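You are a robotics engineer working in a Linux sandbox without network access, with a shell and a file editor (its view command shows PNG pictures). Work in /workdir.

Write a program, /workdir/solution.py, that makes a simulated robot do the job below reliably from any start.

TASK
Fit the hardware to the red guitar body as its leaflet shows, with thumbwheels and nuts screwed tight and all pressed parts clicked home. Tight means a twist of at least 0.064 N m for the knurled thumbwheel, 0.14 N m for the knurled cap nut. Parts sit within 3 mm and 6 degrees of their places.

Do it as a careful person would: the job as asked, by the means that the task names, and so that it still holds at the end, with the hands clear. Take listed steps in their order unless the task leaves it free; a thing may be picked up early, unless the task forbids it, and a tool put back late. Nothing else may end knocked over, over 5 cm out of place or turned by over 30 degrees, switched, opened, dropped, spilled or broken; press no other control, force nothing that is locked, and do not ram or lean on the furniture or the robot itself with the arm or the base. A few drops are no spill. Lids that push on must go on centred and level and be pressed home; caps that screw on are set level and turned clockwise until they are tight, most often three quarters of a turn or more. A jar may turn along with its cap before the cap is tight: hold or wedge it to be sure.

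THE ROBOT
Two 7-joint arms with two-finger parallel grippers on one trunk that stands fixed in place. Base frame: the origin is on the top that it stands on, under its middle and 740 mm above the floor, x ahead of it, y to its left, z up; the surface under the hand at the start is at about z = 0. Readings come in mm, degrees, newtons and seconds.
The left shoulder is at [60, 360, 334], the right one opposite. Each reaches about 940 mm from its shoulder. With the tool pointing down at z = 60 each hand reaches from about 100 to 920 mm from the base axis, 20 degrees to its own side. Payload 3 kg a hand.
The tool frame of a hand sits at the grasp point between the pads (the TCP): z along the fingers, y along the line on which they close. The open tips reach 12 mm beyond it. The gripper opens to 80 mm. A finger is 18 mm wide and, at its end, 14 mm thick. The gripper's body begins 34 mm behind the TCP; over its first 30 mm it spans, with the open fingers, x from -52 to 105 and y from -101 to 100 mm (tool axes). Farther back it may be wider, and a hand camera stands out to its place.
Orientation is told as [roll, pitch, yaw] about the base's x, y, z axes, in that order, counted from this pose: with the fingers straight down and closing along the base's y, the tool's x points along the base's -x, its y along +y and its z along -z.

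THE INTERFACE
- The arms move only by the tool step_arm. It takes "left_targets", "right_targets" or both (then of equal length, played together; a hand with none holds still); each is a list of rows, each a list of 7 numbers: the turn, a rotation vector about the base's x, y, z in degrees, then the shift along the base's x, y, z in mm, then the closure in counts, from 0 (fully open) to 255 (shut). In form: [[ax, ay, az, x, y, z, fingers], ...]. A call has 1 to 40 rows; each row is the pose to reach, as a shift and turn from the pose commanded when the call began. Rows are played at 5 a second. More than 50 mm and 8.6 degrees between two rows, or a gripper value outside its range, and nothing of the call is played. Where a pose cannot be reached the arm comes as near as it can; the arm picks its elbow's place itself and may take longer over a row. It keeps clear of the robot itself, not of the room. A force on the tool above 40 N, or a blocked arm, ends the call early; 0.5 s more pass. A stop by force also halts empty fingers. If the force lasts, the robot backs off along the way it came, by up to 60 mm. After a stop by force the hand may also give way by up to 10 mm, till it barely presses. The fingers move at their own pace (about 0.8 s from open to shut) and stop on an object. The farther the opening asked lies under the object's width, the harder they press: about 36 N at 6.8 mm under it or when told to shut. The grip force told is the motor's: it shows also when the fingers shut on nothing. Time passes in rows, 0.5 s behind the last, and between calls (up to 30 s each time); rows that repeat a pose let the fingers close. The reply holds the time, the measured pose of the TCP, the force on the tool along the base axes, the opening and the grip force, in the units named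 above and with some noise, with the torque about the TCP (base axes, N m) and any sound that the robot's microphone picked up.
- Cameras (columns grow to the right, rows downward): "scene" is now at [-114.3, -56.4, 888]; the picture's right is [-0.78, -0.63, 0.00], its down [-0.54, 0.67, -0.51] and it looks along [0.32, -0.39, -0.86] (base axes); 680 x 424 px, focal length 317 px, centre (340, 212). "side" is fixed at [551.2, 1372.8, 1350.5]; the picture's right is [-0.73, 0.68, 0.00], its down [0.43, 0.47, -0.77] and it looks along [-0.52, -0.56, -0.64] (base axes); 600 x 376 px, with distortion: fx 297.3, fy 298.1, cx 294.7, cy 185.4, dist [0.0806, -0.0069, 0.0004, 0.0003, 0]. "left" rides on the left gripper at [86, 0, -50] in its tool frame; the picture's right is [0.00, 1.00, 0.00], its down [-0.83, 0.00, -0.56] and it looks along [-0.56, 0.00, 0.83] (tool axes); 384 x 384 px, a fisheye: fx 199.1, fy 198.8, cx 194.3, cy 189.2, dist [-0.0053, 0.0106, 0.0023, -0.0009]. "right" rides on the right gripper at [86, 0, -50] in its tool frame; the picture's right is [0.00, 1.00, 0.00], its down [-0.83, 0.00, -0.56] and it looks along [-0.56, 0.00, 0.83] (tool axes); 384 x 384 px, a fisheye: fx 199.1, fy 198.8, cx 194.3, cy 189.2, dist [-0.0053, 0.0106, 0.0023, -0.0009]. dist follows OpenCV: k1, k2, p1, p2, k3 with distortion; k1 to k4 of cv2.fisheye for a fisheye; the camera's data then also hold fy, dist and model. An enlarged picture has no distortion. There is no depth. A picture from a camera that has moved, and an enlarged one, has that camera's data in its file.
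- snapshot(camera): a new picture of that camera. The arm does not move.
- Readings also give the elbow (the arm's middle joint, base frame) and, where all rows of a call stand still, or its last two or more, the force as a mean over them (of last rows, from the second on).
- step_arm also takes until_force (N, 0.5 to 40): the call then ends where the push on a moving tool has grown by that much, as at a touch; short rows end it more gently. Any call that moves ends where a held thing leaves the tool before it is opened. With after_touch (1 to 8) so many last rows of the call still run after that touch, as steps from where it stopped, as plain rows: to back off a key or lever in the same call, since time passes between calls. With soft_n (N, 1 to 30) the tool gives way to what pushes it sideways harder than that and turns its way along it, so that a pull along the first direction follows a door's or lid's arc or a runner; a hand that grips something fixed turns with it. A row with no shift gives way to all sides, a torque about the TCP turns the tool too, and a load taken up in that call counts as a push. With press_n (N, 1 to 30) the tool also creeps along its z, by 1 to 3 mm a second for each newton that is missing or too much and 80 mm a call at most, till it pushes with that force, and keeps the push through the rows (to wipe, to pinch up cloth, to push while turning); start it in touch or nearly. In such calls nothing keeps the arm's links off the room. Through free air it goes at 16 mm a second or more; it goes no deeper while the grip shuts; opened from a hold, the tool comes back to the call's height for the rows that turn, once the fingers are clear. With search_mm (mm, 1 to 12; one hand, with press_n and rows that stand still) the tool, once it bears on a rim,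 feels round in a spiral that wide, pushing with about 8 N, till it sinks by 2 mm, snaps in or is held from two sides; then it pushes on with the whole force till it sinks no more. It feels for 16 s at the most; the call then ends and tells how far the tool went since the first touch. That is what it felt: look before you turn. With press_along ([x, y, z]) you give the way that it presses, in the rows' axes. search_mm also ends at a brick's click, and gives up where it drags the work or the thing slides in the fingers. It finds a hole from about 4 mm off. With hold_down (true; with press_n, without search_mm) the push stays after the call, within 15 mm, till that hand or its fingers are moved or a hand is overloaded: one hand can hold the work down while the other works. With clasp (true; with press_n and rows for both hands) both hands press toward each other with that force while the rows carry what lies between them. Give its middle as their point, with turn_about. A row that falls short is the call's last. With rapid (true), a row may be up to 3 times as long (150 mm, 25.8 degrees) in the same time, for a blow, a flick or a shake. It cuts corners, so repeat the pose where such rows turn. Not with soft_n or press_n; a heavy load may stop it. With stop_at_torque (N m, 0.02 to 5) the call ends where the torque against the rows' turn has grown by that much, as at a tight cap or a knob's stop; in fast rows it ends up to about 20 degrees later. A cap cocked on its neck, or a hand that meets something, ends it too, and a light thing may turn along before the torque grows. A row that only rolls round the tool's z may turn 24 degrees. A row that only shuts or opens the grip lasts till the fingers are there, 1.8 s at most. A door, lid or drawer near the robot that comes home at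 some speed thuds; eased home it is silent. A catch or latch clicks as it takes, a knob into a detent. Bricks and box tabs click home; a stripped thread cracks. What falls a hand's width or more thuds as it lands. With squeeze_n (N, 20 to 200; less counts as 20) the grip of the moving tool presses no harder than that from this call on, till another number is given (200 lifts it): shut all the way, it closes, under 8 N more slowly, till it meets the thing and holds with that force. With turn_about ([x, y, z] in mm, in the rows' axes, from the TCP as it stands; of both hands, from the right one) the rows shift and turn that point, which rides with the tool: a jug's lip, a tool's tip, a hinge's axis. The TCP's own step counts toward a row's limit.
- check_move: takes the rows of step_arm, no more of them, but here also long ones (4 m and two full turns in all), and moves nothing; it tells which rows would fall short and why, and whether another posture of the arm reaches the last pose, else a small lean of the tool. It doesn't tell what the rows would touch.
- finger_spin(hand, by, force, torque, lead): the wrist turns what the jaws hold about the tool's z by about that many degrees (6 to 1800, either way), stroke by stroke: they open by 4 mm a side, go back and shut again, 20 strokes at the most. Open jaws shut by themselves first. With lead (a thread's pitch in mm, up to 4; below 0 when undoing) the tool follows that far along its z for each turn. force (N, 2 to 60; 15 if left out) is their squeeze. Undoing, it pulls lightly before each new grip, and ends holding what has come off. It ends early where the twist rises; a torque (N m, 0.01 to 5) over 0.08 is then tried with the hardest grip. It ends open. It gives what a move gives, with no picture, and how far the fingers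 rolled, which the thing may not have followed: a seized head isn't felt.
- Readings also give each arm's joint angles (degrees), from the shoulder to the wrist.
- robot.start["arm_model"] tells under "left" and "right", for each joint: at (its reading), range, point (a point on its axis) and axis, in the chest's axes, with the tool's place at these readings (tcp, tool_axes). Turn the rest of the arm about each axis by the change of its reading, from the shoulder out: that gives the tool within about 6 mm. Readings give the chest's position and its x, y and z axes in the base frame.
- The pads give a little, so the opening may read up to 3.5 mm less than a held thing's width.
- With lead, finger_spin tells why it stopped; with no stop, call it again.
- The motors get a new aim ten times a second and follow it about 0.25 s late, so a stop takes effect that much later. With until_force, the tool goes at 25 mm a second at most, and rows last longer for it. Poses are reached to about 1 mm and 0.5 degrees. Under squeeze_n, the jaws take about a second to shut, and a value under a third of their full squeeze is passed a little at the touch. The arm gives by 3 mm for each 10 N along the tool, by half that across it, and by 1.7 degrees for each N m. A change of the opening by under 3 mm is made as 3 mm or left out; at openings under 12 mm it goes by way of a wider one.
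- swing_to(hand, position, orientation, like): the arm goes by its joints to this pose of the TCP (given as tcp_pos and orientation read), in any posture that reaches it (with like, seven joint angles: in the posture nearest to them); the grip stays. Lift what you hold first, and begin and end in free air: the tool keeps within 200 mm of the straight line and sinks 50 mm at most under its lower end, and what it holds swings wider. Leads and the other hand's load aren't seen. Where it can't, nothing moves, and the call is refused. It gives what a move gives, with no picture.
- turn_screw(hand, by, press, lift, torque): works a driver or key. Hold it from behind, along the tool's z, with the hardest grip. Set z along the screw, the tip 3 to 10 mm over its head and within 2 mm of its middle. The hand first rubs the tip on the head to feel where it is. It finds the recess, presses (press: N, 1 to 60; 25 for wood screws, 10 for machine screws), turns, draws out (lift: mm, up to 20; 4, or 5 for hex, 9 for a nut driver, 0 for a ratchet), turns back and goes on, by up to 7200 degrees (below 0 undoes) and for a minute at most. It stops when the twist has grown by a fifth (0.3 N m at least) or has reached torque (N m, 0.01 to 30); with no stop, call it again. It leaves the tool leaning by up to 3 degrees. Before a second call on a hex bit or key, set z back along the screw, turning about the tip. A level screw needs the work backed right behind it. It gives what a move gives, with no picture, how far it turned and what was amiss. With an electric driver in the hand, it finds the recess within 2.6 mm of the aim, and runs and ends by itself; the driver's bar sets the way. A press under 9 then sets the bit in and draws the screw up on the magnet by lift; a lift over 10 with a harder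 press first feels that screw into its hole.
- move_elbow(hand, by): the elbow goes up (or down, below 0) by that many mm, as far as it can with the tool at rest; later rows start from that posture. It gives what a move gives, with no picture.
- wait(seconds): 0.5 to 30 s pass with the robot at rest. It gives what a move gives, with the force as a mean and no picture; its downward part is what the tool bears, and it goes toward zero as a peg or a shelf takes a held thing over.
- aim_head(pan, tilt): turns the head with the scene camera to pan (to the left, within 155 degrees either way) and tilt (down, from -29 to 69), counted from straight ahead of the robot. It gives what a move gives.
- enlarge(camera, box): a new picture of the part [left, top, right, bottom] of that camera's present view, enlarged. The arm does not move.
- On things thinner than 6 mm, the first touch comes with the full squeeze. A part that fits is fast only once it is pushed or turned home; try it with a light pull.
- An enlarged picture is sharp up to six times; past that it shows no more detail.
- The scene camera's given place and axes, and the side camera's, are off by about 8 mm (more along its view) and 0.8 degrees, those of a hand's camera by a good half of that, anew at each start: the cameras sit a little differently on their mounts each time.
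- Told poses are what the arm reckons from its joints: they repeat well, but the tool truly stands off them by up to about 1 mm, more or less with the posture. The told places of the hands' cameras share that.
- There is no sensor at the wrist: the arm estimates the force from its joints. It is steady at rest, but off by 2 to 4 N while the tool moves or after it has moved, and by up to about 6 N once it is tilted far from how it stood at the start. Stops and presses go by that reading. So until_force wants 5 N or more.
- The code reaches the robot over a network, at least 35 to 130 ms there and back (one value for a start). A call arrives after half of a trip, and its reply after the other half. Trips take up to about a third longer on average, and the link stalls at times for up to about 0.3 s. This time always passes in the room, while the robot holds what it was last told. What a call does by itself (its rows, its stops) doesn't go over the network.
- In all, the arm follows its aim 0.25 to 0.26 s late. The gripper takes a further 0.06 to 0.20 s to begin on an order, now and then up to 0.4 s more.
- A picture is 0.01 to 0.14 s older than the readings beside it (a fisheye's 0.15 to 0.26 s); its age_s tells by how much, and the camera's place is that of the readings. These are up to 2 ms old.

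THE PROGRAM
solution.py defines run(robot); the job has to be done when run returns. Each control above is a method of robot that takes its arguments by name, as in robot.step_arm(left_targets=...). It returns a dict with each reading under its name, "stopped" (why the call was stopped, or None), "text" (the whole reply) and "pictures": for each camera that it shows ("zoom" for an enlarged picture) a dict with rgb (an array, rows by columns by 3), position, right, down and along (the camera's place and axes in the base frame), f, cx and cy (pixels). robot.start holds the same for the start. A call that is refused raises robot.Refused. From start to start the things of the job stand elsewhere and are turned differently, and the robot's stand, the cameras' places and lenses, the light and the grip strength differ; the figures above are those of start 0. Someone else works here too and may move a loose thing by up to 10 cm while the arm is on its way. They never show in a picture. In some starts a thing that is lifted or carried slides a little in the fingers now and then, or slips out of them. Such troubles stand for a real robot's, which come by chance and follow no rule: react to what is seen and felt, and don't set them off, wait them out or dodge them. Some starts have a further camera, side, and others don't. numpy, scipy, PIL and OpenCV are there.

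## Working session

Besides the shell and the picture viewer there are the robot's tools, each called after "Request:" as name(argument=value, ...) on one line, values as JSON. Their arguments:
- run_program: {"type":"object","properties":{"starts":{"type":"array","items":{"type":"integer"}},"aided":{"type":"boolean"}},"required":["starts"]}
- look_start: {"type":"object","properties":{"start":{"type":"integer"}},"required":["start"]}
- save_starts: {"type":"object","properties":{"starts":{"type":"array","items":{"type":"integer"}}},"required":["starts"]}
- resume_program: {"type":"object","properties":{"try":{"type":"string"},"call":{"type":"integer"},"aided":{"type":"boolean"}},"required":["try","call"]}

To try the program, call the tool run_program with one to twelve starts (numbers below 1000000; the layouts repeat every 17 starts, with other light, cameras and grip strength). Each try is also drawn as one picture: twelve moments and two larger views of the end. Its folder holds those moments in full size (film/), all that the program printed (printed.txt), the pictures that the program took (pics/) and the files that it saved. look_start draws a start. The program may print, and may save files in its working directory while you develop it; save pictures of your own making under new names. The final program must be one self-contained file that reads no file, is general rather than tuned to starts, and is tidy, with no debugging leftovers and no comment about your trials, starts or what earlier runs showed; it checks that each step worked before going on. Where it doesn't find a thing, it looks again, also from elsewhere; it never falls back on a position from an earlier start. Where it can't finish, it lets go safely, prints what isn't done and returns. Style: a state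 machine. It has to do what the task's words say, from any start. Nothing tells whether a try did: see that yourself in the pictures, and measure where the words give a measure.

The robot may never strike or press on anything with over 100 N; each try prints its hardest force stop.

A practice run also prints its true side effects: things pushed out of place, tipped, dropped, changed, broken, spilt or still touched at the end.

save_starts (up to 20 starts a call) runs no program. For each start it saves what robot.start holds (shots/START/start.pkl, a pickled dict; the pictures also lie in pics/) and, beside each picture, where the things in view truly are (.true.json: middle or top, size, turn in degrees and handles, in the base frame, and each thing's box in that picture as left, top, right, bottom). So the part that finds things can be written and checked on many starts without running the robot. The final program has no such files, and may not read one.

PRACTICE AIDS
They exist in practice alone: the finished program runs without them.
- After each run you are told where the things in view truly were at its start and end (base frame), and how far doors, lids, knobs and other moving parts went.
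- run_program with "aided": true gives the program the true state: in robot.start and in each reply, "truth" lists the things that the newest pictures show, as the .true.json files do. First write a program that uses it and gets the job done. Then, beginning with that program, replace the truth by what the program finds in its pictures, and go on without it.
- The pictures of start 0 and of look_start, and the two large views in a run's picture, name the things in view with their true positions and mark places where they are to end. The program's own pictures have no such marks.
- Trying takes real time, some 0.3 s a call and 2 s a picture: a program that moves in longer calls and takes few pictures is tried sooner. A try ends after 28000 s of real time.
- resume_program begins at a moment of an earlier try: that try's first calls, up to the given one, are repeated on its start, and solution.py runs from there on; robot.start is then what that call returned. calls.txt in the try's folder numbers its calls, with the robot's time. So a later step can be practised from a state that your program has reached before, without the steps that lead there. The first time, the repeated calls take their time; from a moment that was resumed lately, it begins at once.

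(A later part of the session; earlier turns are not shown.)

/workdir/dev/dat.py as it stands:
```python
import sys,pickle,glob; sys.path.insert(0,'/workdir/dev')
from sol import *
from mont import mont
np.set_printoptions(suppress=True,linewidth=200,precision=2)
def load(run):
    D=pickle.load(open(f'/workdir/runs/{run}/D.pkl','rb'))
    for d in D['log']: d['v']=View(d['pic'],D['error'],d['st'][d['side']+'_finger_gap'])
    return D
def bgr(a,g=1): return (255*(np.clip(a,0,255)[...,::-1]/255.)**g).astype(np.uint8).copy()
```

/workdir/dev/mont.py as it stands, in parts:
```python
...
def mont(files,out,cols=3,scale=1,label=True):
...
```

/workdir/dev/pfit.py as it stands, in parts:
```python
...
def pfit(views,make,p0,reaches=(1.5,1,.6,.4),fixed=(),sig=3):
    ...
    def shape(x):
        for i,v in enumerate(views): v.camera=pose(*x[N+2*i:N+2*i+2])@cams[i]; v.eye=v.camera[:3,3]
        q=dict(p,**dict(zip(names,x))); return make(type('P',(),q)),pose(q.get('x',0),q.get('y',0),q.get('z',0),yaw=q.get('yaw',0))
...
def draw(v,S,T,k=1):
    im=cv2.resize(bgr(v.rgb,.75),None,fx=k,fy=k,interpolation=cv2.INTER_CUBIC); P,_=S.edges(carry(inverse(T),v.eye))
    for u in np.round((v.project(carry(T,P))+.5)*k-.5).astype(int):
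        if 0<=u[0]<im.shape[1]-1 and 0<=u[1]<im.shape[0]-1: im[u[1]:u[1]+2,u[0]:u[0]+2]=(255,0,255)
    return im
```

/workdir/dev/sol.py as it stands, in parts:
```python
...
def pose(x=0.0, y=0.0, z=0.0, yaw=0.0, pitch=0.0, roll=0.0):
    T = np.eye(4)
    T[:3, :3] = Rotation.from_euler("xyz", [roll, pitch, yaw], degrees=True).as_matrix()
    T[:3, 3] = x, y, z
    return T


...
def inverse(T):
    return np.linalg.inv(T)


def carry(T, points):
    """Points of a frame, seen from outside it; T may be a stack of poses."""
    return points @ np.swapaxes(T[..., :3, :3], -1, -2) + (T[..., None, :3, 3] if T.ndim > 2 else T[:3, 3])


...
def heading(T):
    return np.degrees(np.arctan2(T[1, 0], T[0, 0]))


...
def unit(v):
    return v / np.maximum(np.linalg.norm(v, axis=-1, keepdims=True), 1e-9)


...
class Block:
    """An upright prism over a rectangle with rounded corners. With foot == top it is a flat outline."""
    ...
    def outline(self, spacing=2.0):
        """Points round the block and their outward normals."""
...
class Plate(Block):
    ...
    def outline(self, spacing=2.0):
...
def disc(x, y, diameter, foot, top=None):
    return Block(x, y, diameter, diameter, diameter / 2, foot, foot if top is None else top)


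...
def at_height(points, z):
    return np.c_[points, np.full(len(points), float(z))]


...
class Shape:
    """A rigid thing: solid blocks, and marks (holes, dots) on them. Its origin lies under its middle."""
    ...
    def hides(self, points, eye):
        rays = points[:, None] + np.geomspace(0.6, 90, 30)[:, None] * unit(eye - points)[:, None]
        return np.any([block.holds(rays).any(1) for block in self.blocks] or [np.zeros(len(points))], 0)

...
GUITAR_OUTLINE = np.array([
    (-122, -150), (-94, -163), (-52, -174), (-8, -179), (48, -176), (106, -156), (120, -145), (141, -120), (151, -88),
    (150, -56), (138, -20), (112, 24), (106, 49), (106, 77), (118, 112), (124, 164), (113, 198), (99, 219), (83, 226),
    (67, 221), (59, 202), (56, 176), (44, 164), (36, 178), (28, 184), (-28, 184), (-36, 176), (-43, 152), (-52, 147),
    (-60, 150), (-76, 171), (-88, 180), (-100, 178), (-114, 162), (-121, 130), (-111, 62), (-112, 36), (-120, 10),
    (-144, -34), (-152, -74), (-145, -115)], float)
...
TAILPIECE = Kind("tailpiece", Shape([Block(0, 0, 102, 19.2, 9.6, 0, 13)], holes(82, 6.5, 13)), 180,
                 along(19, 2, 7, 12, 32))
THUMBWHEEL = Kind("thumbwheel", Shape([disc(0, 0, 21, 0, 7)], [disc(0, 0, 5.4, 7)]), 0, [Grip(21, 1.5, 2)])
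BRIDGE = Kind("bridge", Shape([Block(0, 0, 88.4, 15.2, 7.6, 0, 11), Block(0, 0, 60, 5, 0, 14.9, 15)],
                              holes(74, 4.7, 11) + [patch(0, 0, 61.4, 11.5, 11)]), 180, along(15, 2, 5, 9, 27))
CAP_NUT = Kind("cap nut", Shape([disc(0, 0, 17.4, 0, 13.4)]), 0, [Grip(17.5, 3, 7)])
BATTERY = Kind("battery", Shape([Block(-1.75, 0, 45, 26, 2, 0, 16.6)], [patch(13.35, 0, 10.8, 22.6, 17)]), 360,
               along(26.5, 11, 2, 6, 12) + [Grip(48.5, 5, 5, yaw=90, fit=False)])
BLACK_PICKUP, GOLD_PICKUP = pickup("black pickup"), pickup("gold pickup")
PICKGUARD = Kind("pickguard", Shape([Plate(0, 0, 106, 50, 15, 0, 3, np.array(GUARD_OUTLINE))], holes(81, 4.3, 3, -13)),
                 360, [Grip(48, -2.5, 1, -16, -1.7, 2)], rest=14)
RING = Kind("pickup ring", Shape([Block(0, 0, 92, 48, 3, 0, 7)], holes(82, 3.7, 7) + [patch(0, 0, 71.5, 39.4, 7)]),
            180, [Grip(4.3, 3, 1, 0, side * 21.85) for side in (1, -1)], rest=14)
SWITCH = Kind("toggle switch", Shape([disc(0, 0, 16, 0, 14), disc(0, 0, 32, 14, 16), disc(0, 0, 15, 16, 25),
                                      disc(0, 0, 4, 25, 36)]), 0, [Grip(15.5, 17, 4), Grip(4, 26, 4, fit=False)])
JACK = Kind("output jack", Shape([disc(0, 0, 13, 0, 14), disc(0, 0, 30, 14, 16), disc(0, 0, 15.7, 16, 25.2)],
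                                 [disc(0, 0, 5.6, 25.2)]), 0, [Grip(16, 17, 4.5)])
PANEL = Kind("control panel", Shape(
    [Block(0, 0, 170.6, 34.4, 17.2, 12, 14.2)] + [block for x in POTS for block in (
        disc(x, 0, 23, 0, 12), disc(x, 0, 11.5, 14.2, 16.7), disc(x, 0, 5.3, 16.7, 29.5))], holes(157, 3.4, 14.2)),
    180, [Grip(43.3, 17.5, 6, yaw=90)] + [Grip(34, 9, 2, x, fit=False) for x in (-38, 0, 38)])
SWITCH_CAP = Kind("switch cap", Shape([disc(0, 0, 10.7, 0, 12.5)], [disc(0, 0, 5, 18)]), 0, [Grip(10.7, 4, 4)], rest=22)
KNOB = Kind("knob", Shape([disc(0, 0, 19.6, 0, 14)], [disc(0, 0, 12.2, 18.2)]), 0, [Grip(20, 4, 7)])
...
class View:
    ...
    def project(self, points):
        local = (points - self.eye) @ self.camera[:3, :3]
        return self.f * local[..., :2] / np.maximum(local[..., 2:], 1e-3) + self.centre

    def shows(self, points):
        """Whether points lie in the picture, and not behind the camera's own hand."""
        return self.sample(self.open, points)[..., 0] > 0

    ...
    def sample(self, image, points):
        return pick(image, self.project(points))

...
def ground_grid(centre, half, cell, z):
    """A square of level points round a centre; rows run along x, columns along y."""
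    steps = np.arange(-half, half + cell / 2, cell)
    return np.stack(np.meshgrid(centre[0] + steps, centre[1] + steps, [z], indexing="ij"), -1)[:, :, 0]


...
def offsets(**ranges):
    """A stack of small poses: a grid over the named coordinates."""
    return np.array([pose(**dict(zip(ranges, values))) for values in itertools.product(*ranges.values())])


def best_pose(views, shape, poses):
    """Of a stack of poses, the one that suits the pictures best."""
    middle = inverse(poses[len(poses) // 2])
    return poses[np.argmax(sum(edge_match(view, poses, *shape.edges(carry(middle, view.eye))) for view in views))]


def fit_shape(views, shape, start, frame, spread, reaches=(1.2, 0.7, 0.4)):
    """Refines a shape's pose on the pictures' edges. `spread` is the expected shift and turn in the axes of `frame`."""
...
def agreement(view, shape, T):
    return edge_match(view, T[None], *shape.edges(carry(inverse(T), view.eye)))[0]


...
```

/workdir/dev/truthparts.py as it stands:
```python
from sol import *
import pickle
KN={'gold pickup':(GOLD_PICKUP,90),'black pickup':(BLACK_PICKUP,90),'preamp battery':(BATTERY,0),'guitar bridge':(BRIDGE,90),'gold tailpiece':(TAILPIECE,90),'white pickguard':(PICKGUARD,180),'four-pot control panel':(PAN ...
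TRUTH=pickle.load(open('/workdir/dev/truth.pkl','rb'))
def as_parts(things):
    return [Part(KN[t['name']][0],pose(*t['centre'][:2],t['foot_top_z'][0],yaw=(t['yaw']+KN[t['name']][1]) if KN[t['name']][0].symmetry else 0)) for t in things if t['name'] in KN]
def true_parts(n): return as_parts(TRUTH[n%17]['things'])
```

View /workdir/runs/020_start13/film.png

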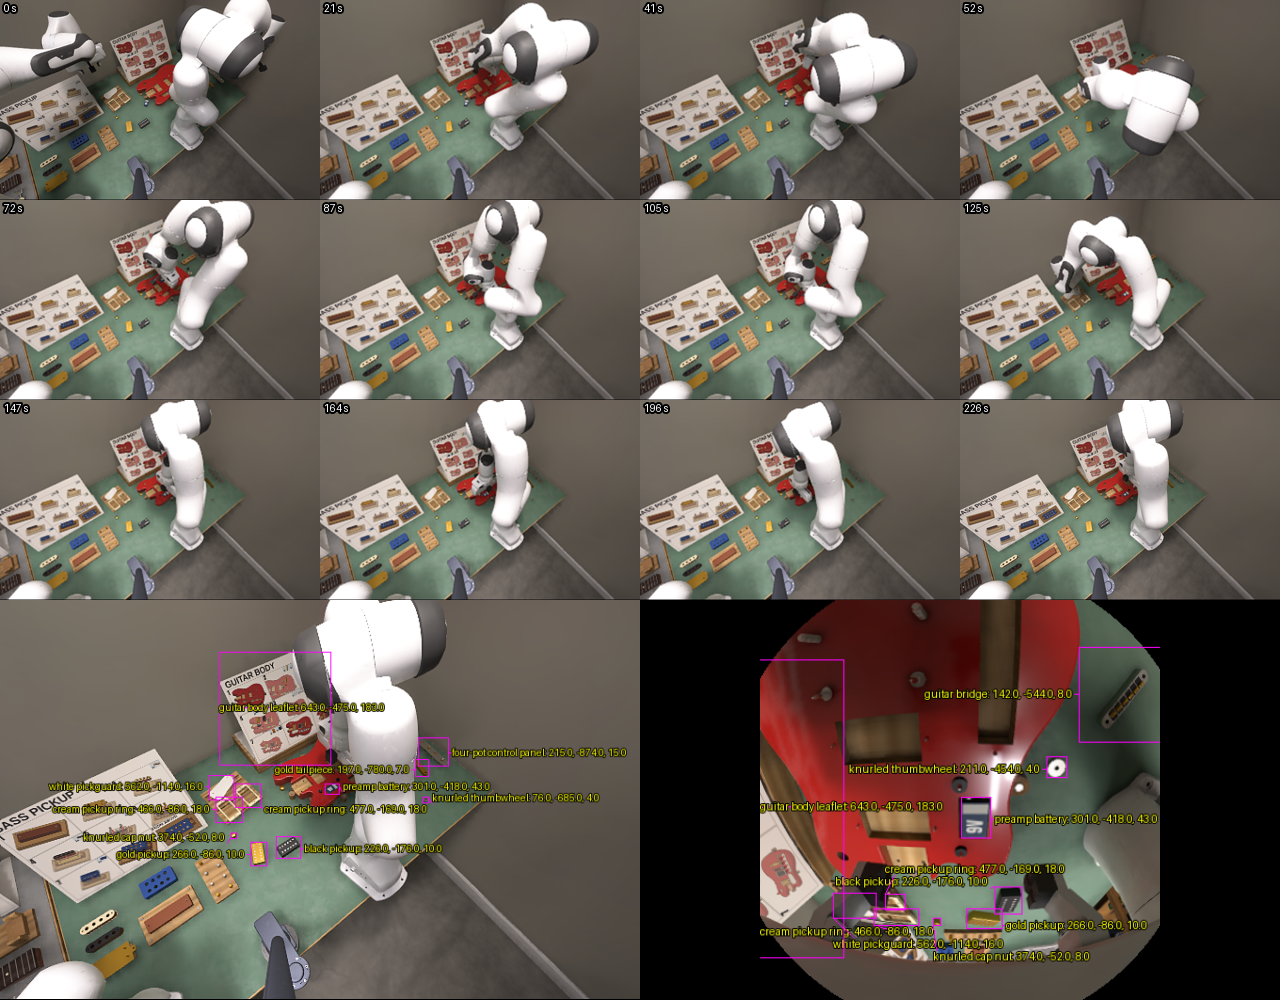

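```bash
cd /workdir; cat runs/014_start5/solution.py; cat dev/ortho0.py dev/pfit.py dev/mont.py; ls runs/014_start5 runs/014_start5/pics | head -60
```

```text
import sys,time; sys.path.insert(0,'/workdir/dev')
from sol import *
from tap import Tap
np.set_printoptions(suppress=True,linewidth=200,precision=2)
def run(robot):
    t0=time.time(); r=Tap(robot); room=Room(); R=Arm(r,'right',room); L=Arm(r,'left',room); R.other=L; L.other=R
    T=L.tool; T[0,3]=min(T[0,3],400); T[2,3]=420; L.move(T)
    L.travel(L.plan(pose(220,660,400,yaw=60)@FINGERS_DOWN)[0])
    R.travel(R.plan(pose(400,-300,380,pitch=24)@FINGERS_DOWN)[0])
    r.tag='home'; v=R.look(); G=spot_guitar(v)
    G,e,sc=fit_guitar([v],G,R.error,False); room.guitar=G; print('rough',G[:3,3],heading(G),sc)
    views=[v]; r.tag='cal'
    for x,y,z,yaw,pitch in ((0,0,220,0,10),(0,30,140,-80,0),(0,-60,140,80,0),(0,0,200,150,10),(0,0,200,-150,10),(0,60,110,0,0),(-20,-60,110,0,0)):
        q,c=R.plan(G@pose(x,y,z,yaw=yaw,pitch=pitch)@FINGERS_DOWN)
        if q is None: print('no',x,y,yaw); continue
        R.travel(q); R.call('wait',seconds=.5); views.append(R.look(carry(G,np.array([-10,y,0.])),z*.75))
    G,R.error,sc=fit_guitar(views,G,R.error); room.guitar=G
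    print('guitar',G[:3,3],round(heading(G),2),R.error,round(sc,2))
    r.tag='survey'
    for k,y in enumerate((-320,-80,160,400,640)):
        for x in (-290,-40,220 if k in(0,3) else 140 if k<3 else None)[::1 if k%2 else -1]:
            if x is None: continue
            p=carry(G,np.array([x,y,-50.]))
            if not R.face(p,380): print('unseen',p); continue
            R.call('wait',seconds=.5); R.look(p,190)
    R.travel(R.plan(pose(400,-300,380,pitch=24)@FINGERS_DOWN)[0])
    r.save(G=G,error=R.error); print('clock',R.reply['clock'],'real',round(time.time()-t0))
import sys,pickle; sys.path.insert(0,'dev')
from x import *; from mont import mont
def ortho(c,x0,x1,y0,y1,res,z=0):
    xs=np.arange(x1,x0,-res); ys=np.arange(y1,y0,-res)
    Xg,Yg=np.meshgrid(xs,ys,indexing='ij')
    P=np.c_[Xg.ravel(),Yg.ravel(),np.full(Xg.size,z)]
    u=project(c,P).astype(np.float32).reshape(*Xg.shape,2)
    return cv2.remap(c['rgb'],u[...,0],u[...,1],cv2.INTER_LINEAR)
if __name__=='__main__':
  ims=[]
  for s in [0,2,3,8,12,16]:
    st=pickle.load(open(f'shots/{s}/start.pkl','rb'))
    for h in ('left','right'):
        o=ortho(st['pictures'][h],-200,900,-1150,700,2.5)[...,::-1].copy()
        for x in range(0,900,200): cv2.line(o,(0,int((900-x)/2.5)),(10,int((900-x)/2.5)),(0,255,255)); 
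        for y in range(-1000,700,200): cv2.line(o,(int((700-y)/2.5),0),(int((700-y)/2.5),10),(0,255,255)); cv2.putText(o,str(y),(int((700-y)/2.5)-12,22),0,.35,(0,255,255))
        ims.append(o)
  mont(ims[:6],'pics/a.png',2); mont(ims[6:],'pics/b.png',2)
# parametric multi-view fit of shapes, for modelling
from dat import *
def logim(v): return cv2.GaussianBlur(np.log(v.rgb.astype(np.float32)+12),(0,0),1.0)
def pfit(views,make,p0,reaches=(1.5,1,.6,.4),fixed=(),sig=3):
    names=[k for k in p0 if k not in fixed]; p=dict(p0); I=[logim(v) for v in views]
    x=np.r_[[p[k] for k in names],np.zeros(2*len(views))].astype(float); x0=x.copy(); N=len(names); sig=np.r_[[sig]*N,[.15]*(2*len(views))]; cams=[v.camera.copy() for v in views]
    def shape(x):
        for i,v in enumerate(views): v.camera=pose(*x[N+2*i:N+2*i+2])@cams[i]; v.eye=v.camera[:3,3]
        q=dict(p,**dict(zip(names,x))); return make(type('P',(),q)),pose(q.get('x',0),q.get('y',0),q.get('z',0),yaw=q.get('yaw',0))
    for reach in reaches:
        S,T=shape(x); obs=[]
        for v,im in zip(views,I):
            P,t=S.edges(carry(inverse(T),v.eye)); W=carry(T,P); px,n,g=v.find_edges(im,W,t@T[:3,:3].T,reach); ok=g>.05
            obs.append((px[ok],n[ok],np.minimum(g[ok]/.25,1)**.5,W[ok]))
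        def pts(x):
            S,T=shape(x); out=[]
            for b in S.blocks+S.marks: out.append(b)
            return S,T
        # each edge point is tied to its block through that block's signed distance
        S,T=shape(x); B=S.blocks+S.marks; ties=[]
        for px,n,w,W in obs:
            L=carry(inverse(T),W); d=np.array([abs(b.distance(L))+np.maximum(0,np.maximum(b.foot-L[:,2],L[:,2]-b.top)) for b in B]); k=d.argmin(0)
            c=np.array([[b.x,b.y,b.foot] for b in B])[k]; s=np.array([[b.length/2,b.width/2,max(b.top-b.foot,1e-6)] for b in B])[k]
            ties.append((k,(L-c)/s))
        def res(x):
            S,T=shape(x); B=S.blocks+S.marks; C=np.array([[b.x,b.y,b.foot] for b in B]); Z=np.array([[b.length/2,b.width/2,max(b.top-b.foot,1e-6)] for b in B]); out=[]
            for v,(px,n,w,W),(k,u) in zip(views,obs,ties):
                out.append(dot(v.project(carry(T,C[k]+u*Z[k]))-px,n)*w)
            return np.r_[np.concatenate(out),(x-x0)/sig]
        r=least_squares(res,x,loss='cauchy',f_scale=.6,max_nfev=15); x=r.x
    S,T=shape(x); print({k:round(float(v),2) for k,v in zip(names,x)},'res',round(np.median(abs(r.fun)),2),'off',abs(x[N:]).max().round(2))
    return S,T
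def draw(v,S,T,k=1):
    im=cv2.resize(bgr(v.rgb,.75),None,fx=k,fy=k,interpolation=cv2.INTER_CUBIC); P,_=S.edges(carry(inverse(T),v.eye))
    for u in np.round((v.project(carry(T,P))+.5)*k-.5).astype(int):
        if 0<=u[0]<im.shape[1]-1 and 0<=u[1]<im.shape[0]-1: im[u[1]:u[1]+2,u[0]:u[0]+2]=(255,0,255)
    return im
import cv2,glob,sys,numpy as np
def mont(files,out,cols=3,scale=1,label=True):
    ims=[]
    for f in files:
        im=cv2.imread(f) if isinstance(f,str) else f
        if scale!=1: im=cv2.resize(im,None,fx=scale,fy=scale,interpolation=cv2.INTER_CUBIC if scale>1 else cv2.INTER_AREA)
        if label and isinstance(f,str): cv2.putText(im,f.split('/')[-1][:-4],(3,12),0,0.4,(0,255,255),1)
        ims.append(im)
    H=max(i.shape[0] for i in ims); W=max(i.shape[1] for i in ims)
    rows=(len(ims)+cols-1)//cols
    M=np.zeros((rows*H,cols*W,3),np.uint8)
    for k,i in enumerate(ims): M[k//cols*H:k//cols*H+i.shape[0],k%cols*W:k%cols*W+i.shape[1]]=i
    cv2.imwrite(out,M)
if __name__=='__main__':
    mont(sys.argv[4:],sys.argv[1],int(sys.argv[2]),float(sys.argv[3]))
runs/014_start5:
D.pkl
calls.txt
film
film.png
pics
printed.txt
solution.py

runs/014_start5/pics:
000_left.json
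000_left.png
000_right.json
000_right.png
000_scene.json
000_scene.png
000_side.json
000_side.png
006_zoom.json
006_zoom.png
010_zoom.json
010_zoom.png
013_zoom.json
013_zoom.png
017_zoom.json
017_zoom.png
020_zoom.json
020_zoom.png
024_zoom.json
024_zoom.png
029_zoom.json
029_zoom.png
034_zoom.json
034_zoom.png
039_zoom.json
039_zoom.png
043_zoom.json
043_zoom.png
046_zoom.json
046_zoom.png
051_zoom.json
051_zoom.png
055_zoom.json
055_zoom.png
058_zoom.json
058_zoom.png
062_zoom.json
062_zoom.png
067_zoom.json
067_zoom.png
071_zoom.json
071_zoom.png
075_zoom.json
075_zoom.png
078_zoom.json
078_zoom.png
082_zoom.json
082_zoom.png
```

```bash
cd /workdir; cat > /tmp/a.py <<'E'
import sys; sys.path.insert(0,'/workdir/dev')
from dat import *
D=load('014_start5'); vs=[d['v'] for d in D['log'] if d['tag']=='survey']
print([ (v.rgb.shape,round(v.f),v.eye.round()) for v in vs])
mont([bgr(v.rgb) for v in vs],'pics/a.png',4,0.62)
E
python3 /tmp/a.py
```

```text
[((384, 384, 3), 268, array([ 599., -614.,  376.])), ((384, 384, 3), 268, array([ 344., -618.,  376.])), ((384, 384, 3), 268, array([  94., -618.,  376.])), ((384, 384, 3), 268, array([ 343., -377.,  376.])), ((384, 384, 3), 268, array([ 522., -375.,  376.])), ((384, 384, 3), 268, array([ 522., -135.,  376.])), ((384, 384, 3), 268, array([ 342., -135.,  376.])), ((384, 384, 3), 268, array([  93., -138.,  376.])), ((384, 384, 3), 271, array([ 93., 102., 376.])), ((384, 384, 3), 271, array([342., 103., 377.])), ((384, 384, 3), 270, array([598., 100., 376.])), ((384, 384, 3), 268, array([342., 340., 376.]))]
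```

View /workdir/pics/a.png

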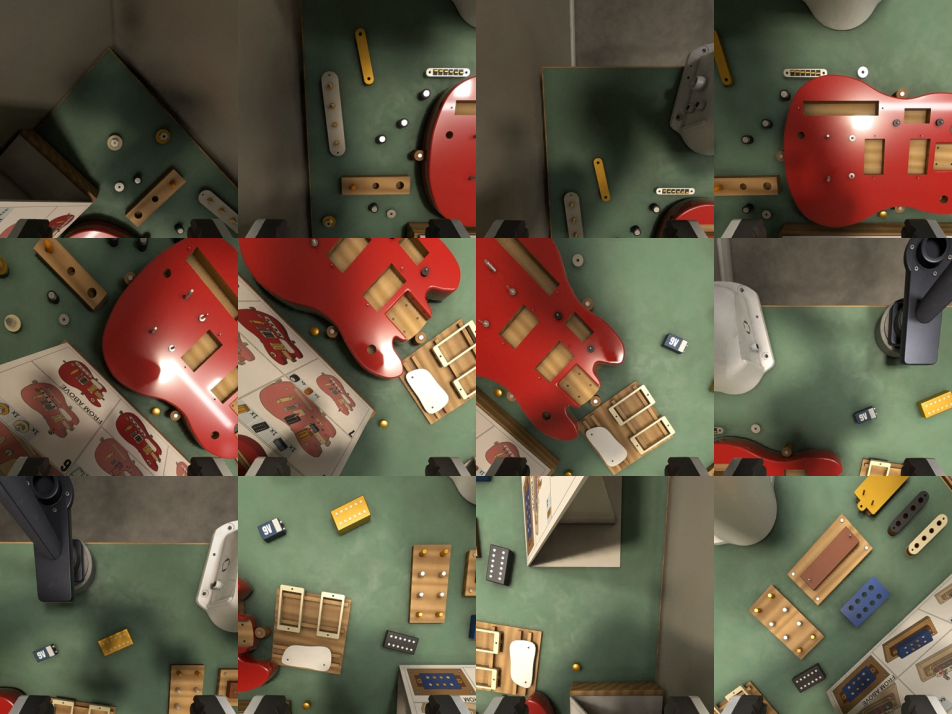

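```bash
cd /workdir; cat > /tmp/a.py <<'E'
import sys; sys.path.insert(0,'/workdir/dev')
from dat import *
ims=[]
for run in ['013_start0','013_start1','013_start2','014_start7','014_start10','014_start12']:
    D=load(run); G=D['G']; vs=[d['v'] for d in D['log'] if d['tag']=='survey']
    xs=np.arange(740,-60,-2.); ys=np.arange(G[1,3]+800,G[1,3]-460,-2.)
    P=np.stack(np.meshgrid(xs,ys,[10.],indexing='ij'),-1)[:,:,0]
    best=np.zeros(P.shape[:2]); im=np.zeros((*P.shape[:2],3),np.uint8)
    for v in vs:
        w=unit(v.eye-P)[...,2]*v.shows(P); m=w>best; im[m]=v.sample(v.rgb,P)[m]; best=np.maximum(best,w)
    ims.append(bgr(im,.75))
mont(ims,'pics/a.png',2)
E
python3 /tmp/a.py
```

```text
(no output)
```

View /workdir/pics/a.png

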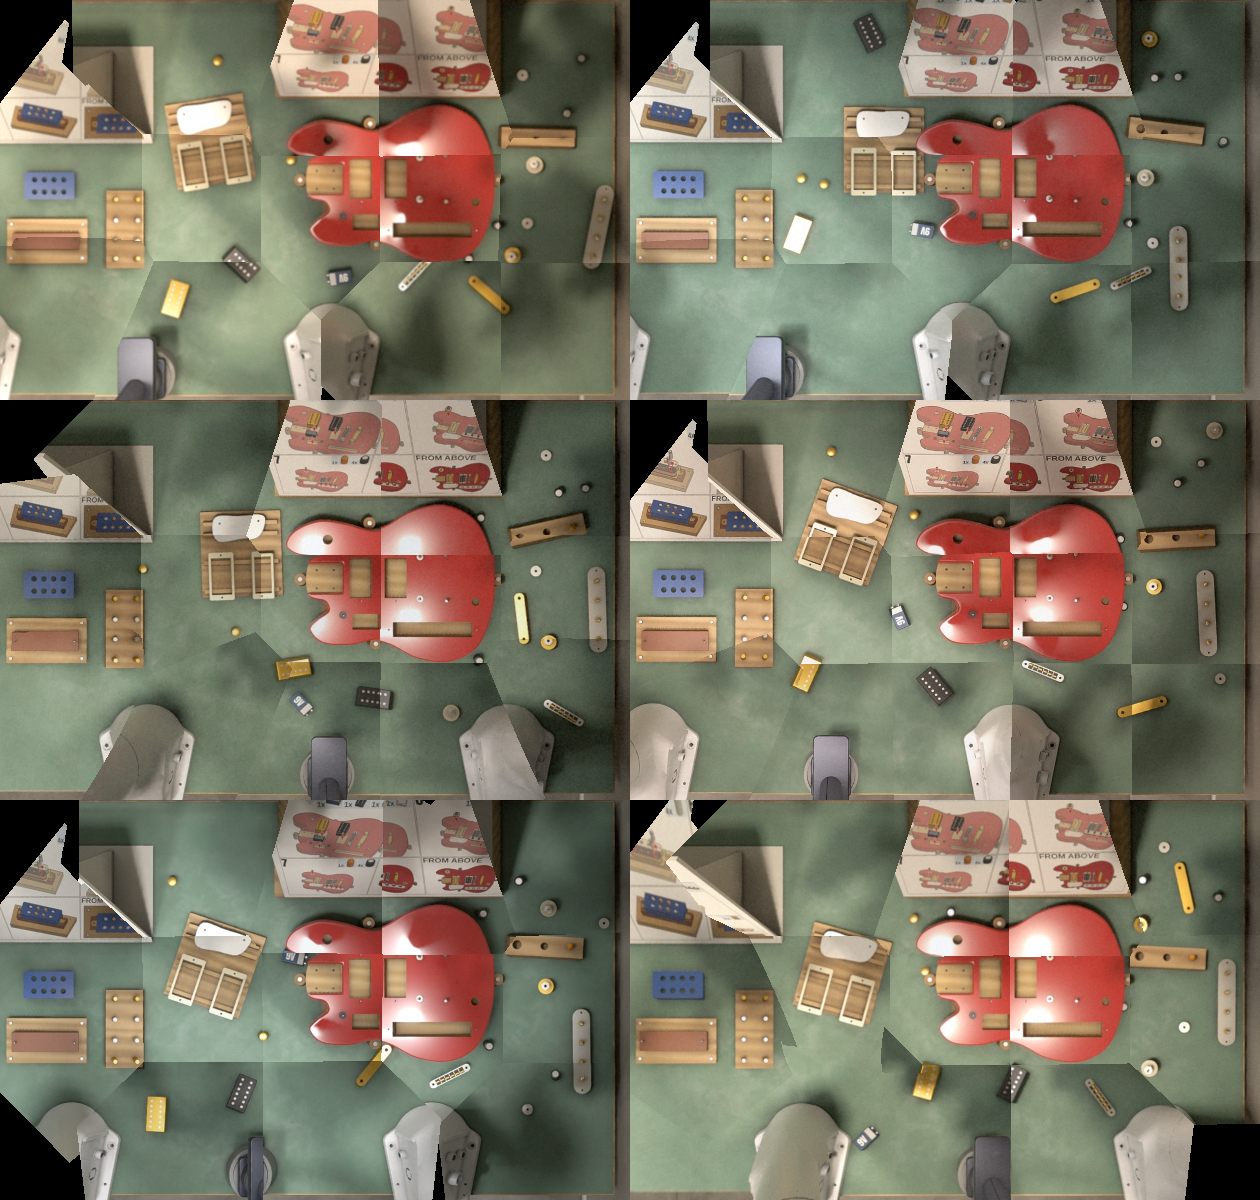

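```bash
cd /workdir; cat > /tmp/a.py <<'E'
import sys; sys.path.insert(0,'/workdir/dev')
from dat import *
from truthparts import *
import collections
for n in range(17):
    if TRUTH[n] is None: print(n,None); continue
    c=collections.Counter(t['name'] for t in TRUTH[n]['things'])
    print(n,len(true_parts(n)),{k.name:sum(p.kind is k for p in true_parts(n)) for k in (THUMBWHEEL,CAP_NUT,KNOB)})
for t in TRUTH[5]['things']:
    if t['name'] not in KN: print(t)
print([ (t['name'],t['foot_top_z']) for t in TRUTH[5]['things'] if t['name'] in KN])
E
python3 /tmp/a.py; cat dev/mktruth.py; ls runs/014_start4 | head; cat runs/014_start4/printed.txt | tail -5
```

```text
0 17 {'thumbwheel': 1, 'cap nut': 0, 'knob': 4}
1 18 {'thumbwheel': 1, 'cap nut': 1, 'knob': 4}
2 16 {'thumbwheel': 0, 'cap nut': 0, 'knob': 4}
3 20 {'thumbwheel': 2, 'cap nut': 2, 'knob': 4}
4 0 {'thumbwheel': 0, 'cap nut': 0, 'knob': 0}
5 17 {'thumbwheel': 1, 'cap nut': 0, 'knob': 4}
6 17 {'thumbwheel': 1, 'cap nut': 0, 'knob': 4}
7 19 {'thumbwheel': 1, 'cap nut': 2, 'knob': 4}
8 16 {'thumbwheel': 0, 'cap nut': 0, 'knob': 4}
9 17 {'thumbwheel': 1, 'cap nut': 0, 'knob': 4}
10 17 {'thumbwheel': 1, 'cap nut': 0, 'knob': 4}
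11 16 {'thumbwheel': 0, 'cap nut': 0, 'knob': 4}
12 16 {'thumbwheel': 0, 'cap nut': 0, 'knob': 4}
13 17 {'thumbwheel': 1, 'cap nut': 0, 'knob': 4}
14 18 {'thumbwheel': 1, 'cap nut': 1, 'knob': 4}
15 19 {'thumbwheel': 2, 'cap nut': 1, 'knob': 4}
16 0 {'thumbwheel': 0, 'cap nut': 0, 'knob': 0}
[('gold pickup', [0.0, 21.0]), ('black pickup', [0.0, 21.0]), ('preamp battery', [0.0, 17.0]), ('guitar bridge', [0.0, 15.0]), ('gold tailpiece', [0.0, 13.0]), ('cream pickup ring', [14.0, 21.0]), ('cream pickup ring', [14.0, 21.0]), ('white pickguard', [14.0, 17.0]), ('four-pot control panel', [0.0, 30.0]), ('black control knob', [0.0, 18.0]), ('black control knob', [0.0, 18.0]), ('black control knob', [0.0, 18.0]), ('black control knob', [0.0, 18.0]), ('toggle switch', [0.0, 37.0]), ('gold output jack', [0.0, 26.0]), ('knurled thumbwheel', [0.0, 7.0]), ('orange switch cap', [22.0, 40.0])]
import sys; sys.path.insert(0,"/workdir/dev")
from dat import *
import json
out={}
for n in range(17):
    T=[]; G=None
    def add(t):
        if 'centre' in t and not any(u['name']==t['name'] and np.linalg.norm(np.subtract(u['centre'],t['centre']))<6 for u in T): T.append(t)
    for f in glob.glob(f'runs/01[34]_start{n}/D.pkl'):
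        D=pickle.load(open(f,'rb')); G=D['G']
        for l in D['log']:
            for t in l['truth'] or []: add(t)
    out[n]=dict(G=G,things=T)
    if G is None: continue
    gy=round(G[1,3]); print(n,'gy',gy,len(T),' '.join('%s(%d,%d%s)'%(t['name'].split()[-1][:5],t['centre'][0]-380,t['centre'][1]-gy,'' if t['foot_top_z'][0]<1 else ',z%d'%t['foot_top_z'][0]) for t in sorted(T,key=lambda t:t['name']) if t['centre'][1]-gy<470))
pickle.dump(out,open('dev/truth.pkl','wb'))
import collections
print(collections.Counter((t['name'],tuple(t['size'])) for o in out.values() for t in o['things']))
calls.txt
film
film.png
pics
printed.txt
solution.py
                 orientation=angles.tolist(), like=q.tolist()):
                 ^^^^^^^^^^^^^^^^^^^^^^^^^^^^^^^^^^^^^^^^^^^^^
  File "/workdir/dev/sol.py", line 511, in call
    raise Setback(f"{name} was refused: {refusal}")
sol.Setback: swing_to was refused: it found no way there; nothing moved
```

```bash
cd /workdir; cat > /tmp/b.py <<'E'
import sys; sys.path.insert(0,'/workdir/dev')
from dat import *
from truthparts import *
ims=[]
for run in ['013_start0','013_start2','014_start7','014_start10','014_start12','014_start14']:
    D=load(run); G=D['G']; vs=[d['v'] for d in D['log'] if d['tag']=='survey']; n=int(run.split('start')[1])
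    for k,half in ((SWITCH_CAP,110),(RING,150)):
        p=[p for p in true_parts(n) if p.kind is k]; c=np.mean([q.pose[:3,3] for q in p],0)
        P=ground_grid(c,half,half/100,22 if k is SWITCH_CAP else 14)[::-1,::-1]; v=max(vs,key=lambda v:unit(v.eye-c)[2]*v.shows(P).mean())
        ims.append(bgr(v.sample(v.rgb,P),.75))
mont(ims,'pics/a.png',4,1.5)
E
python3 /tmp/b.py
```

```text
(no output)
```

View /workdir/pics/a.png

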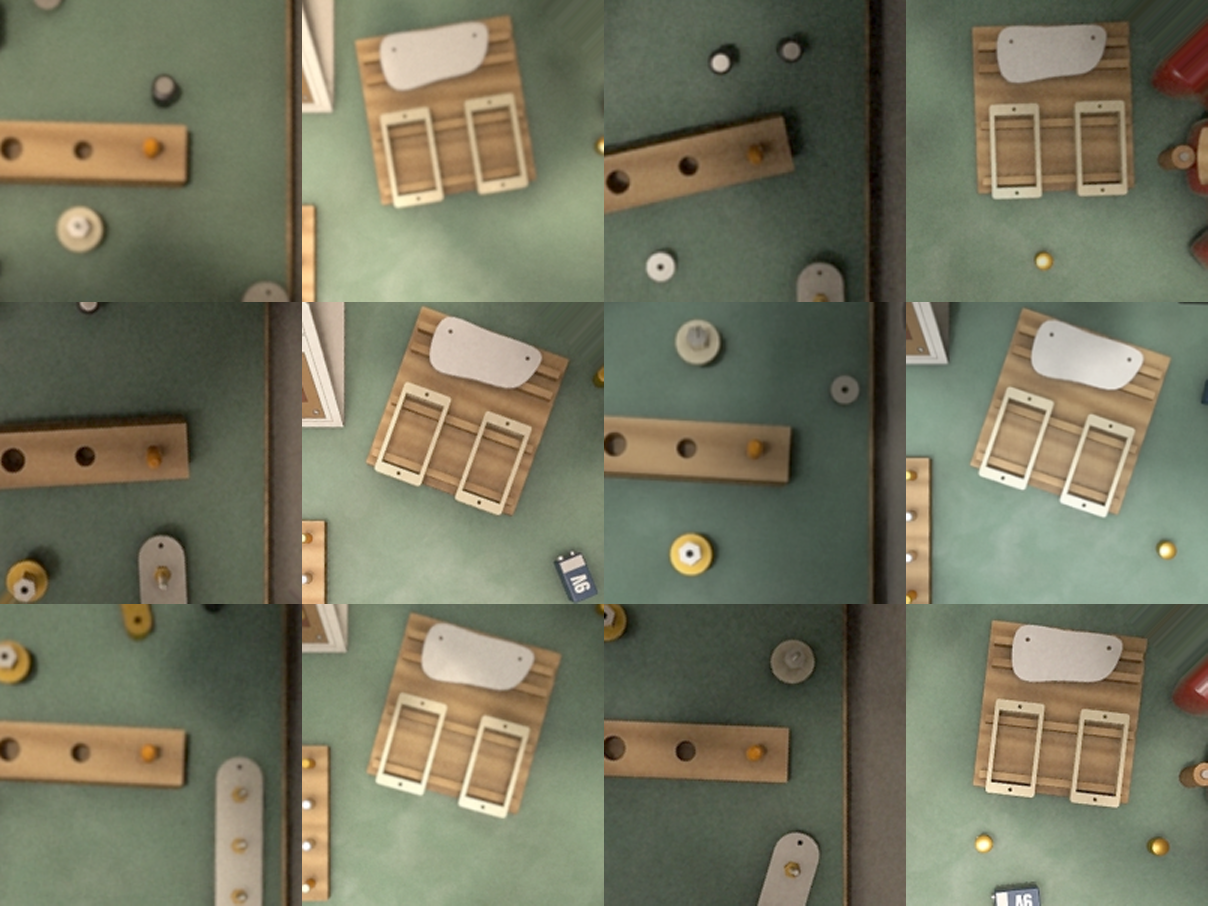

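```bash
cd /workdir; cat > /tmp/b.py <<'E'
import sys; sys.path.insert(0,'/workdir/dev')
from pfit import *
from truthparts import *
ims=[]
for run in ['013_start0','013_start2','014_start7','014_start10']:
    D=load(run); G=D['G']; vs=[d['v'] for d in D['log'] if d['tag']=='survey']; n=int(run.split('start')[1])
    cap=[p for p in true_parts(n) if p.kind is SWITCH_CAP][0].pose
    mk=lambda p:Shape([Block(0,0,p.L,p.W,0,0,p.H)],[disc(p.a,0,p.da,p.H),disc(p.b,0,p.db,p.H)])
    S=mk(type('P',(),dict(L=152,W=44,H=22,a=-52,da=17,b=0,db=14))); c=cap[:3,3]
    V=sorted(vs,key=lambda v:-unit(v.eye-c)[2]*v.shows(c[None])[0])[:3]
    T=best_pose(V,S,pose(*c[:2])@offsets(yaw=np.arange(-120,-60,1.))@pose(x=-52))
    S,T=pfit(V,mk,dict(x=T[0,3],y=T[1,3],yaw=heading(T),L=152,W=44,H=22,a=-52,da=17,b=0,db=14),(4,3,2,1.2),fixed=('H',)); print('cap',carry(inverse(T),c)); ims.append(draw(V[0],S,T))
    rings=[p.pose for p in true_parts(n) if p.kind is RING]; c=(rings[0][:3,3]+rings[1][:3,3])/2; yaw=heading(rings[0]); yaw=(yaw+90)%180-90
    mk=lambda p:Shape([Block(0,0,p.L,p.W,0,0,p.H)]); T=pose(*c[:2],yaw=yaw)@pose(x=42)
    V=sorted(vs,key=lambda v:-unit(v.eye-c)[2]*v.shows(c[None])[0])[:4]
    S,T=pfit(V,mk,dict(x=T[0,3],y=T[1,3],yaw=heading(T),L=170,W=156,H=8),(7,5,3,2,1.2),sig=6); print('rings',carry(inverse(T),np.array([r[:3,3] for r in rings]))); ims.append(draw(V[0],S,T))
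mont(ims,'pics/a.png',4,.8)
E
python3 /tmp/b.py
```

```text
{'x': 466.11, 'y': -769.52, 'yaw': -91.38, 'L': 151.21, 'W': 41.13, 'a': -52.87, 'da': 15.74, 'b': 0.08, 'db': 12.83} res 0.24 off 0.65
cap [49.47  1.09 22.  ]
{'x': 453.18, 'y': -113.56, 'yaw': 9.26, 'L': 177.76, 'W': 162.76, 'H': 0.07} res 0.14 off 4.32
rings [[-39.52  38.42  14.  ]
 [-39.87 -44.6   14.  ]]
{'x': 481.24, 'y': -440.22, 'yaw': -77.22, 'L': 150.85, 'W': 40.64, 'a': -52.97, 'da': 16.57, 'b': 0.14, 'db': 13.34} res 0.08 off 0.26
cap [49.95 -0.3  22.  ]
{'x': 430.92, 'y': 173.9, 'yaw': 1.99, 'L': 178.2, 'W': 161.95, 'H': -0.0} res 0.14 off 4.01
rings [[-42.58  39.6   14.  ]
 [-43.49 -44.42  14.  ]]
{'x': 462.09, 'y': -686.16, 'yaw': -86.77, 'L': 157.26, 'W': 40.44, 'a': -49.55, 'da': 17.08, 'b': 3.49, 'db': 13.79} res 0.09 off 0.27
cap [51.93 -0.02 22.  ]
{'x': 471.64, 'y': -26.09, 'yaw': -19.84, 'L': 167.13, 'W': 161.83, 'H': 0.2} res 0.12 off 7.05
rings [[-42.47  42.18  14.  ]
 [-42.94 -41.97  14.  ]]
{'x': 444.89, 'y': -585.85, 'yaw': -93.21, 'L': 150.68, 'W': 40.52, 'a': -52.81, 'da': 16.61, 'b': 0.13, 'db': 13.43} res 0.09 off 0.44
cap [50.23 -0.08 22.  ]
{'x': 409.66, 'y': 74.71, 'yaw': -18.62, 'L': 171.14, 'W': 161.95, 'H': 0.07} res 0.07 off 3.76
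rings [[-45.43  41.98  14.  ]
 [-45.48 -42.46  14.  ]]
```

```bash
cd /workdir
cat > dev/t12.py <<'E'
import sys,time; sys.path.insert(0,'/workdir/dev')
from dat import *
from truthparts import *
KINDS=[TAILPIECE,THUMBWHEEL,BRIDGE,CAP_NUT,BATTERY,BLACK_PICKUP,GOLD_PICKUP,PICKGUARD,RING,SWITCH,JACK,PANEL,SWITCH_CAP,KNOB]
def main(k): return max(k.shape.blocks,key=lambda b:b.length*b.width)
def tint(v,k,T):
    b=main(k); rim,nor=b.outline(2); P=carry(T,at_height(rim-2.2*nor,b.top)); P=P[~k.shape.hides(carry(inverse(T),P),carry(inverse(T),v.eye))]; P=P[v.shows(P)]
    if len(P)<5: return None
    Q=ground_grid(T[:3,3],k.radius+45,4,0).reshape(-1,3); Q=Q[v.shows(Q)]; q=v.sample(v.tones,Q)
    green=q[:,1]-(q[:,0]+q[:,2])/2; m=(green>.08)&(q[:,1]>q[:,0]+.03)
    if m.sum()<10: return None
    d=np.median(v.sample(v.tones,P),0)-np.median(q[m],0)
    return np.r_[d.mean(),d[0]-d[1],d[1]-d[2],np.median(q[m],0)@(-1,1,0),np.median(q[m],0)@(0,1,-1),np.median(q[m],0).mean()]
rows={k:[] for k in KINDS}
for run in sorted(glob.glob('runs/01[34]_start*/D.pkl')):
    run=run.split('/')[1]; D=load(run); G=D['G']; vs=[d['v'] for d in D['log'] if d['tag']=='survey']; n=int(run.split('start')[1])
    for v in vs: cv2.fillPoly(v.open,[np.round(v.project(carry(G,at_height(GUITAR_OUTLINE,0)))).astype(np.int32)],0)
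    for p in true_parts(n):
        for v in vs:
            P=carry(p.pose,at_height(main(p.kind).outline()[0],main(p.kind).top))
            if v.shows(P).mean()>.9 and unit(v.eye-P[0])[2]>.8:
                T=fit_shape([v],p.kind.shape,p.pose,p.pose,(2,2,0,0,0,2 if p.kind.symmetry else 0),(2.5,1.5)); t=tint(v,p.kind,T)
                if t is not None: rows[p.kind].append(np.r_[agreement(v,p.kind.shape,T),t])
for k in KINDS:
    a=np.array(rows[k]); print('%-14s'%k.name,len(a),*['%s[%.2f %.2f %.2f]'%(nm,*np.percentile(a[:,i],(5,50,95))) for i,nm in enumerate(('edge','bri','R-G','G-B'))])
a=np.vstack(list(rows.values())); print('mat',np.percentile(a[:,4:],(1,10,50,90,99),axis=0))
E
time python3 dev/t12.py
```

```text
tailpiece      34 edge[1.00 1.10 1.20] bri[-0.20 0.29 0.83] R-G[0.14 0.40 0.44] G-B[0.06 0.63 0.68]
thumbwheel     41 edge[0.44 1.04 1.19] bri[0.33 0.51 1.02] R-G[0.11 0.20 0.24] G-B[-0.16 -0.07 0.00]
bridge         42 edge[0.43 0.57 0.64] bri[-0.28 0.16 0.60] R-G[0.14 0.23 0.28] G-B[-0.12 -0.03 0.08]
cap nut        16 edge[0.61 0.81 0.90] bri[-0.27 -0.15 0.10] R-G[0.29 0.40 0.46] G-B[0.38 0.56 0.65]
battery        44 edge[0.66 0.79 0.91] bri[-0.40 -0.19 -0.01] R-G[-0.01 0.02 0.05] G-B[-0.33 -0.28 -0.22]
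black pickup   42 edge[0.91 1.02 1.11] bri[-0.65 -0.51 -0.29] R-G[0.13 0.15 0.17] G-B[-0.12 -0.10 -0.08]
gold pickup    34 edge[0.33 0.89 1.00] bri[-0.17 0.11 0.30] R-G[0.15 0.33 0.39] G-B[0.00 0.49 0.59]
pickguard      41 edge[1.14 1.20 1.23] bri[0.62 0.71 0.84] R-G[0.12 0.20 0.23] G-B[-0.20 -0.12 -0.10]
pickup ring    69 edge[0.92 1.02 1.14] bri[0.32 0.47 0.62] R-G[0.14 0.22 0.27] G-B[-0.07 0.01 0.05]
toggle switch  42 edge[0.64 0.75 0.93] bri[0.44 0.55 0.68] R-G[0.19 0.24 0.25] G-B[-0.01 0.03 0.05]
output jack    37 edge[0.70 0.88 1.05] bri[-0.16 0.01 0.67] R-G[0.28 0.38 0.43] G-B[0.38 0.57 0.63]
control panel  20 edge[0.79 0.89 0.97] bri[0.19 0.45 0.70] R-G[0.19 0.21 0.22] G-B[-0.08 -0.07 -0.03]
switch cap     32 edge[0.36 0.51 0.70] bri[-0.22 -0.08 0.02] R-G[0.61 0.63 0.66] G-B[0.71 0.84 0.99]
knob           147 edge[0.49 0.70 0.91] bri[-0.57 -0.33 -0.03] R-G[0.12 0.17 0.22] G-B[-0.10 -0.06 0.00]
mat [[0.06 0.12 3.78]
 [0.08 0.15 4.04]
 [0.13 0.21 4.5 ]
 [0.18 0.25 4.89]
 [0.21 0.28 5.07]]
real	0m13.849s
user	0m13.867s
sys	0m0.112s
```

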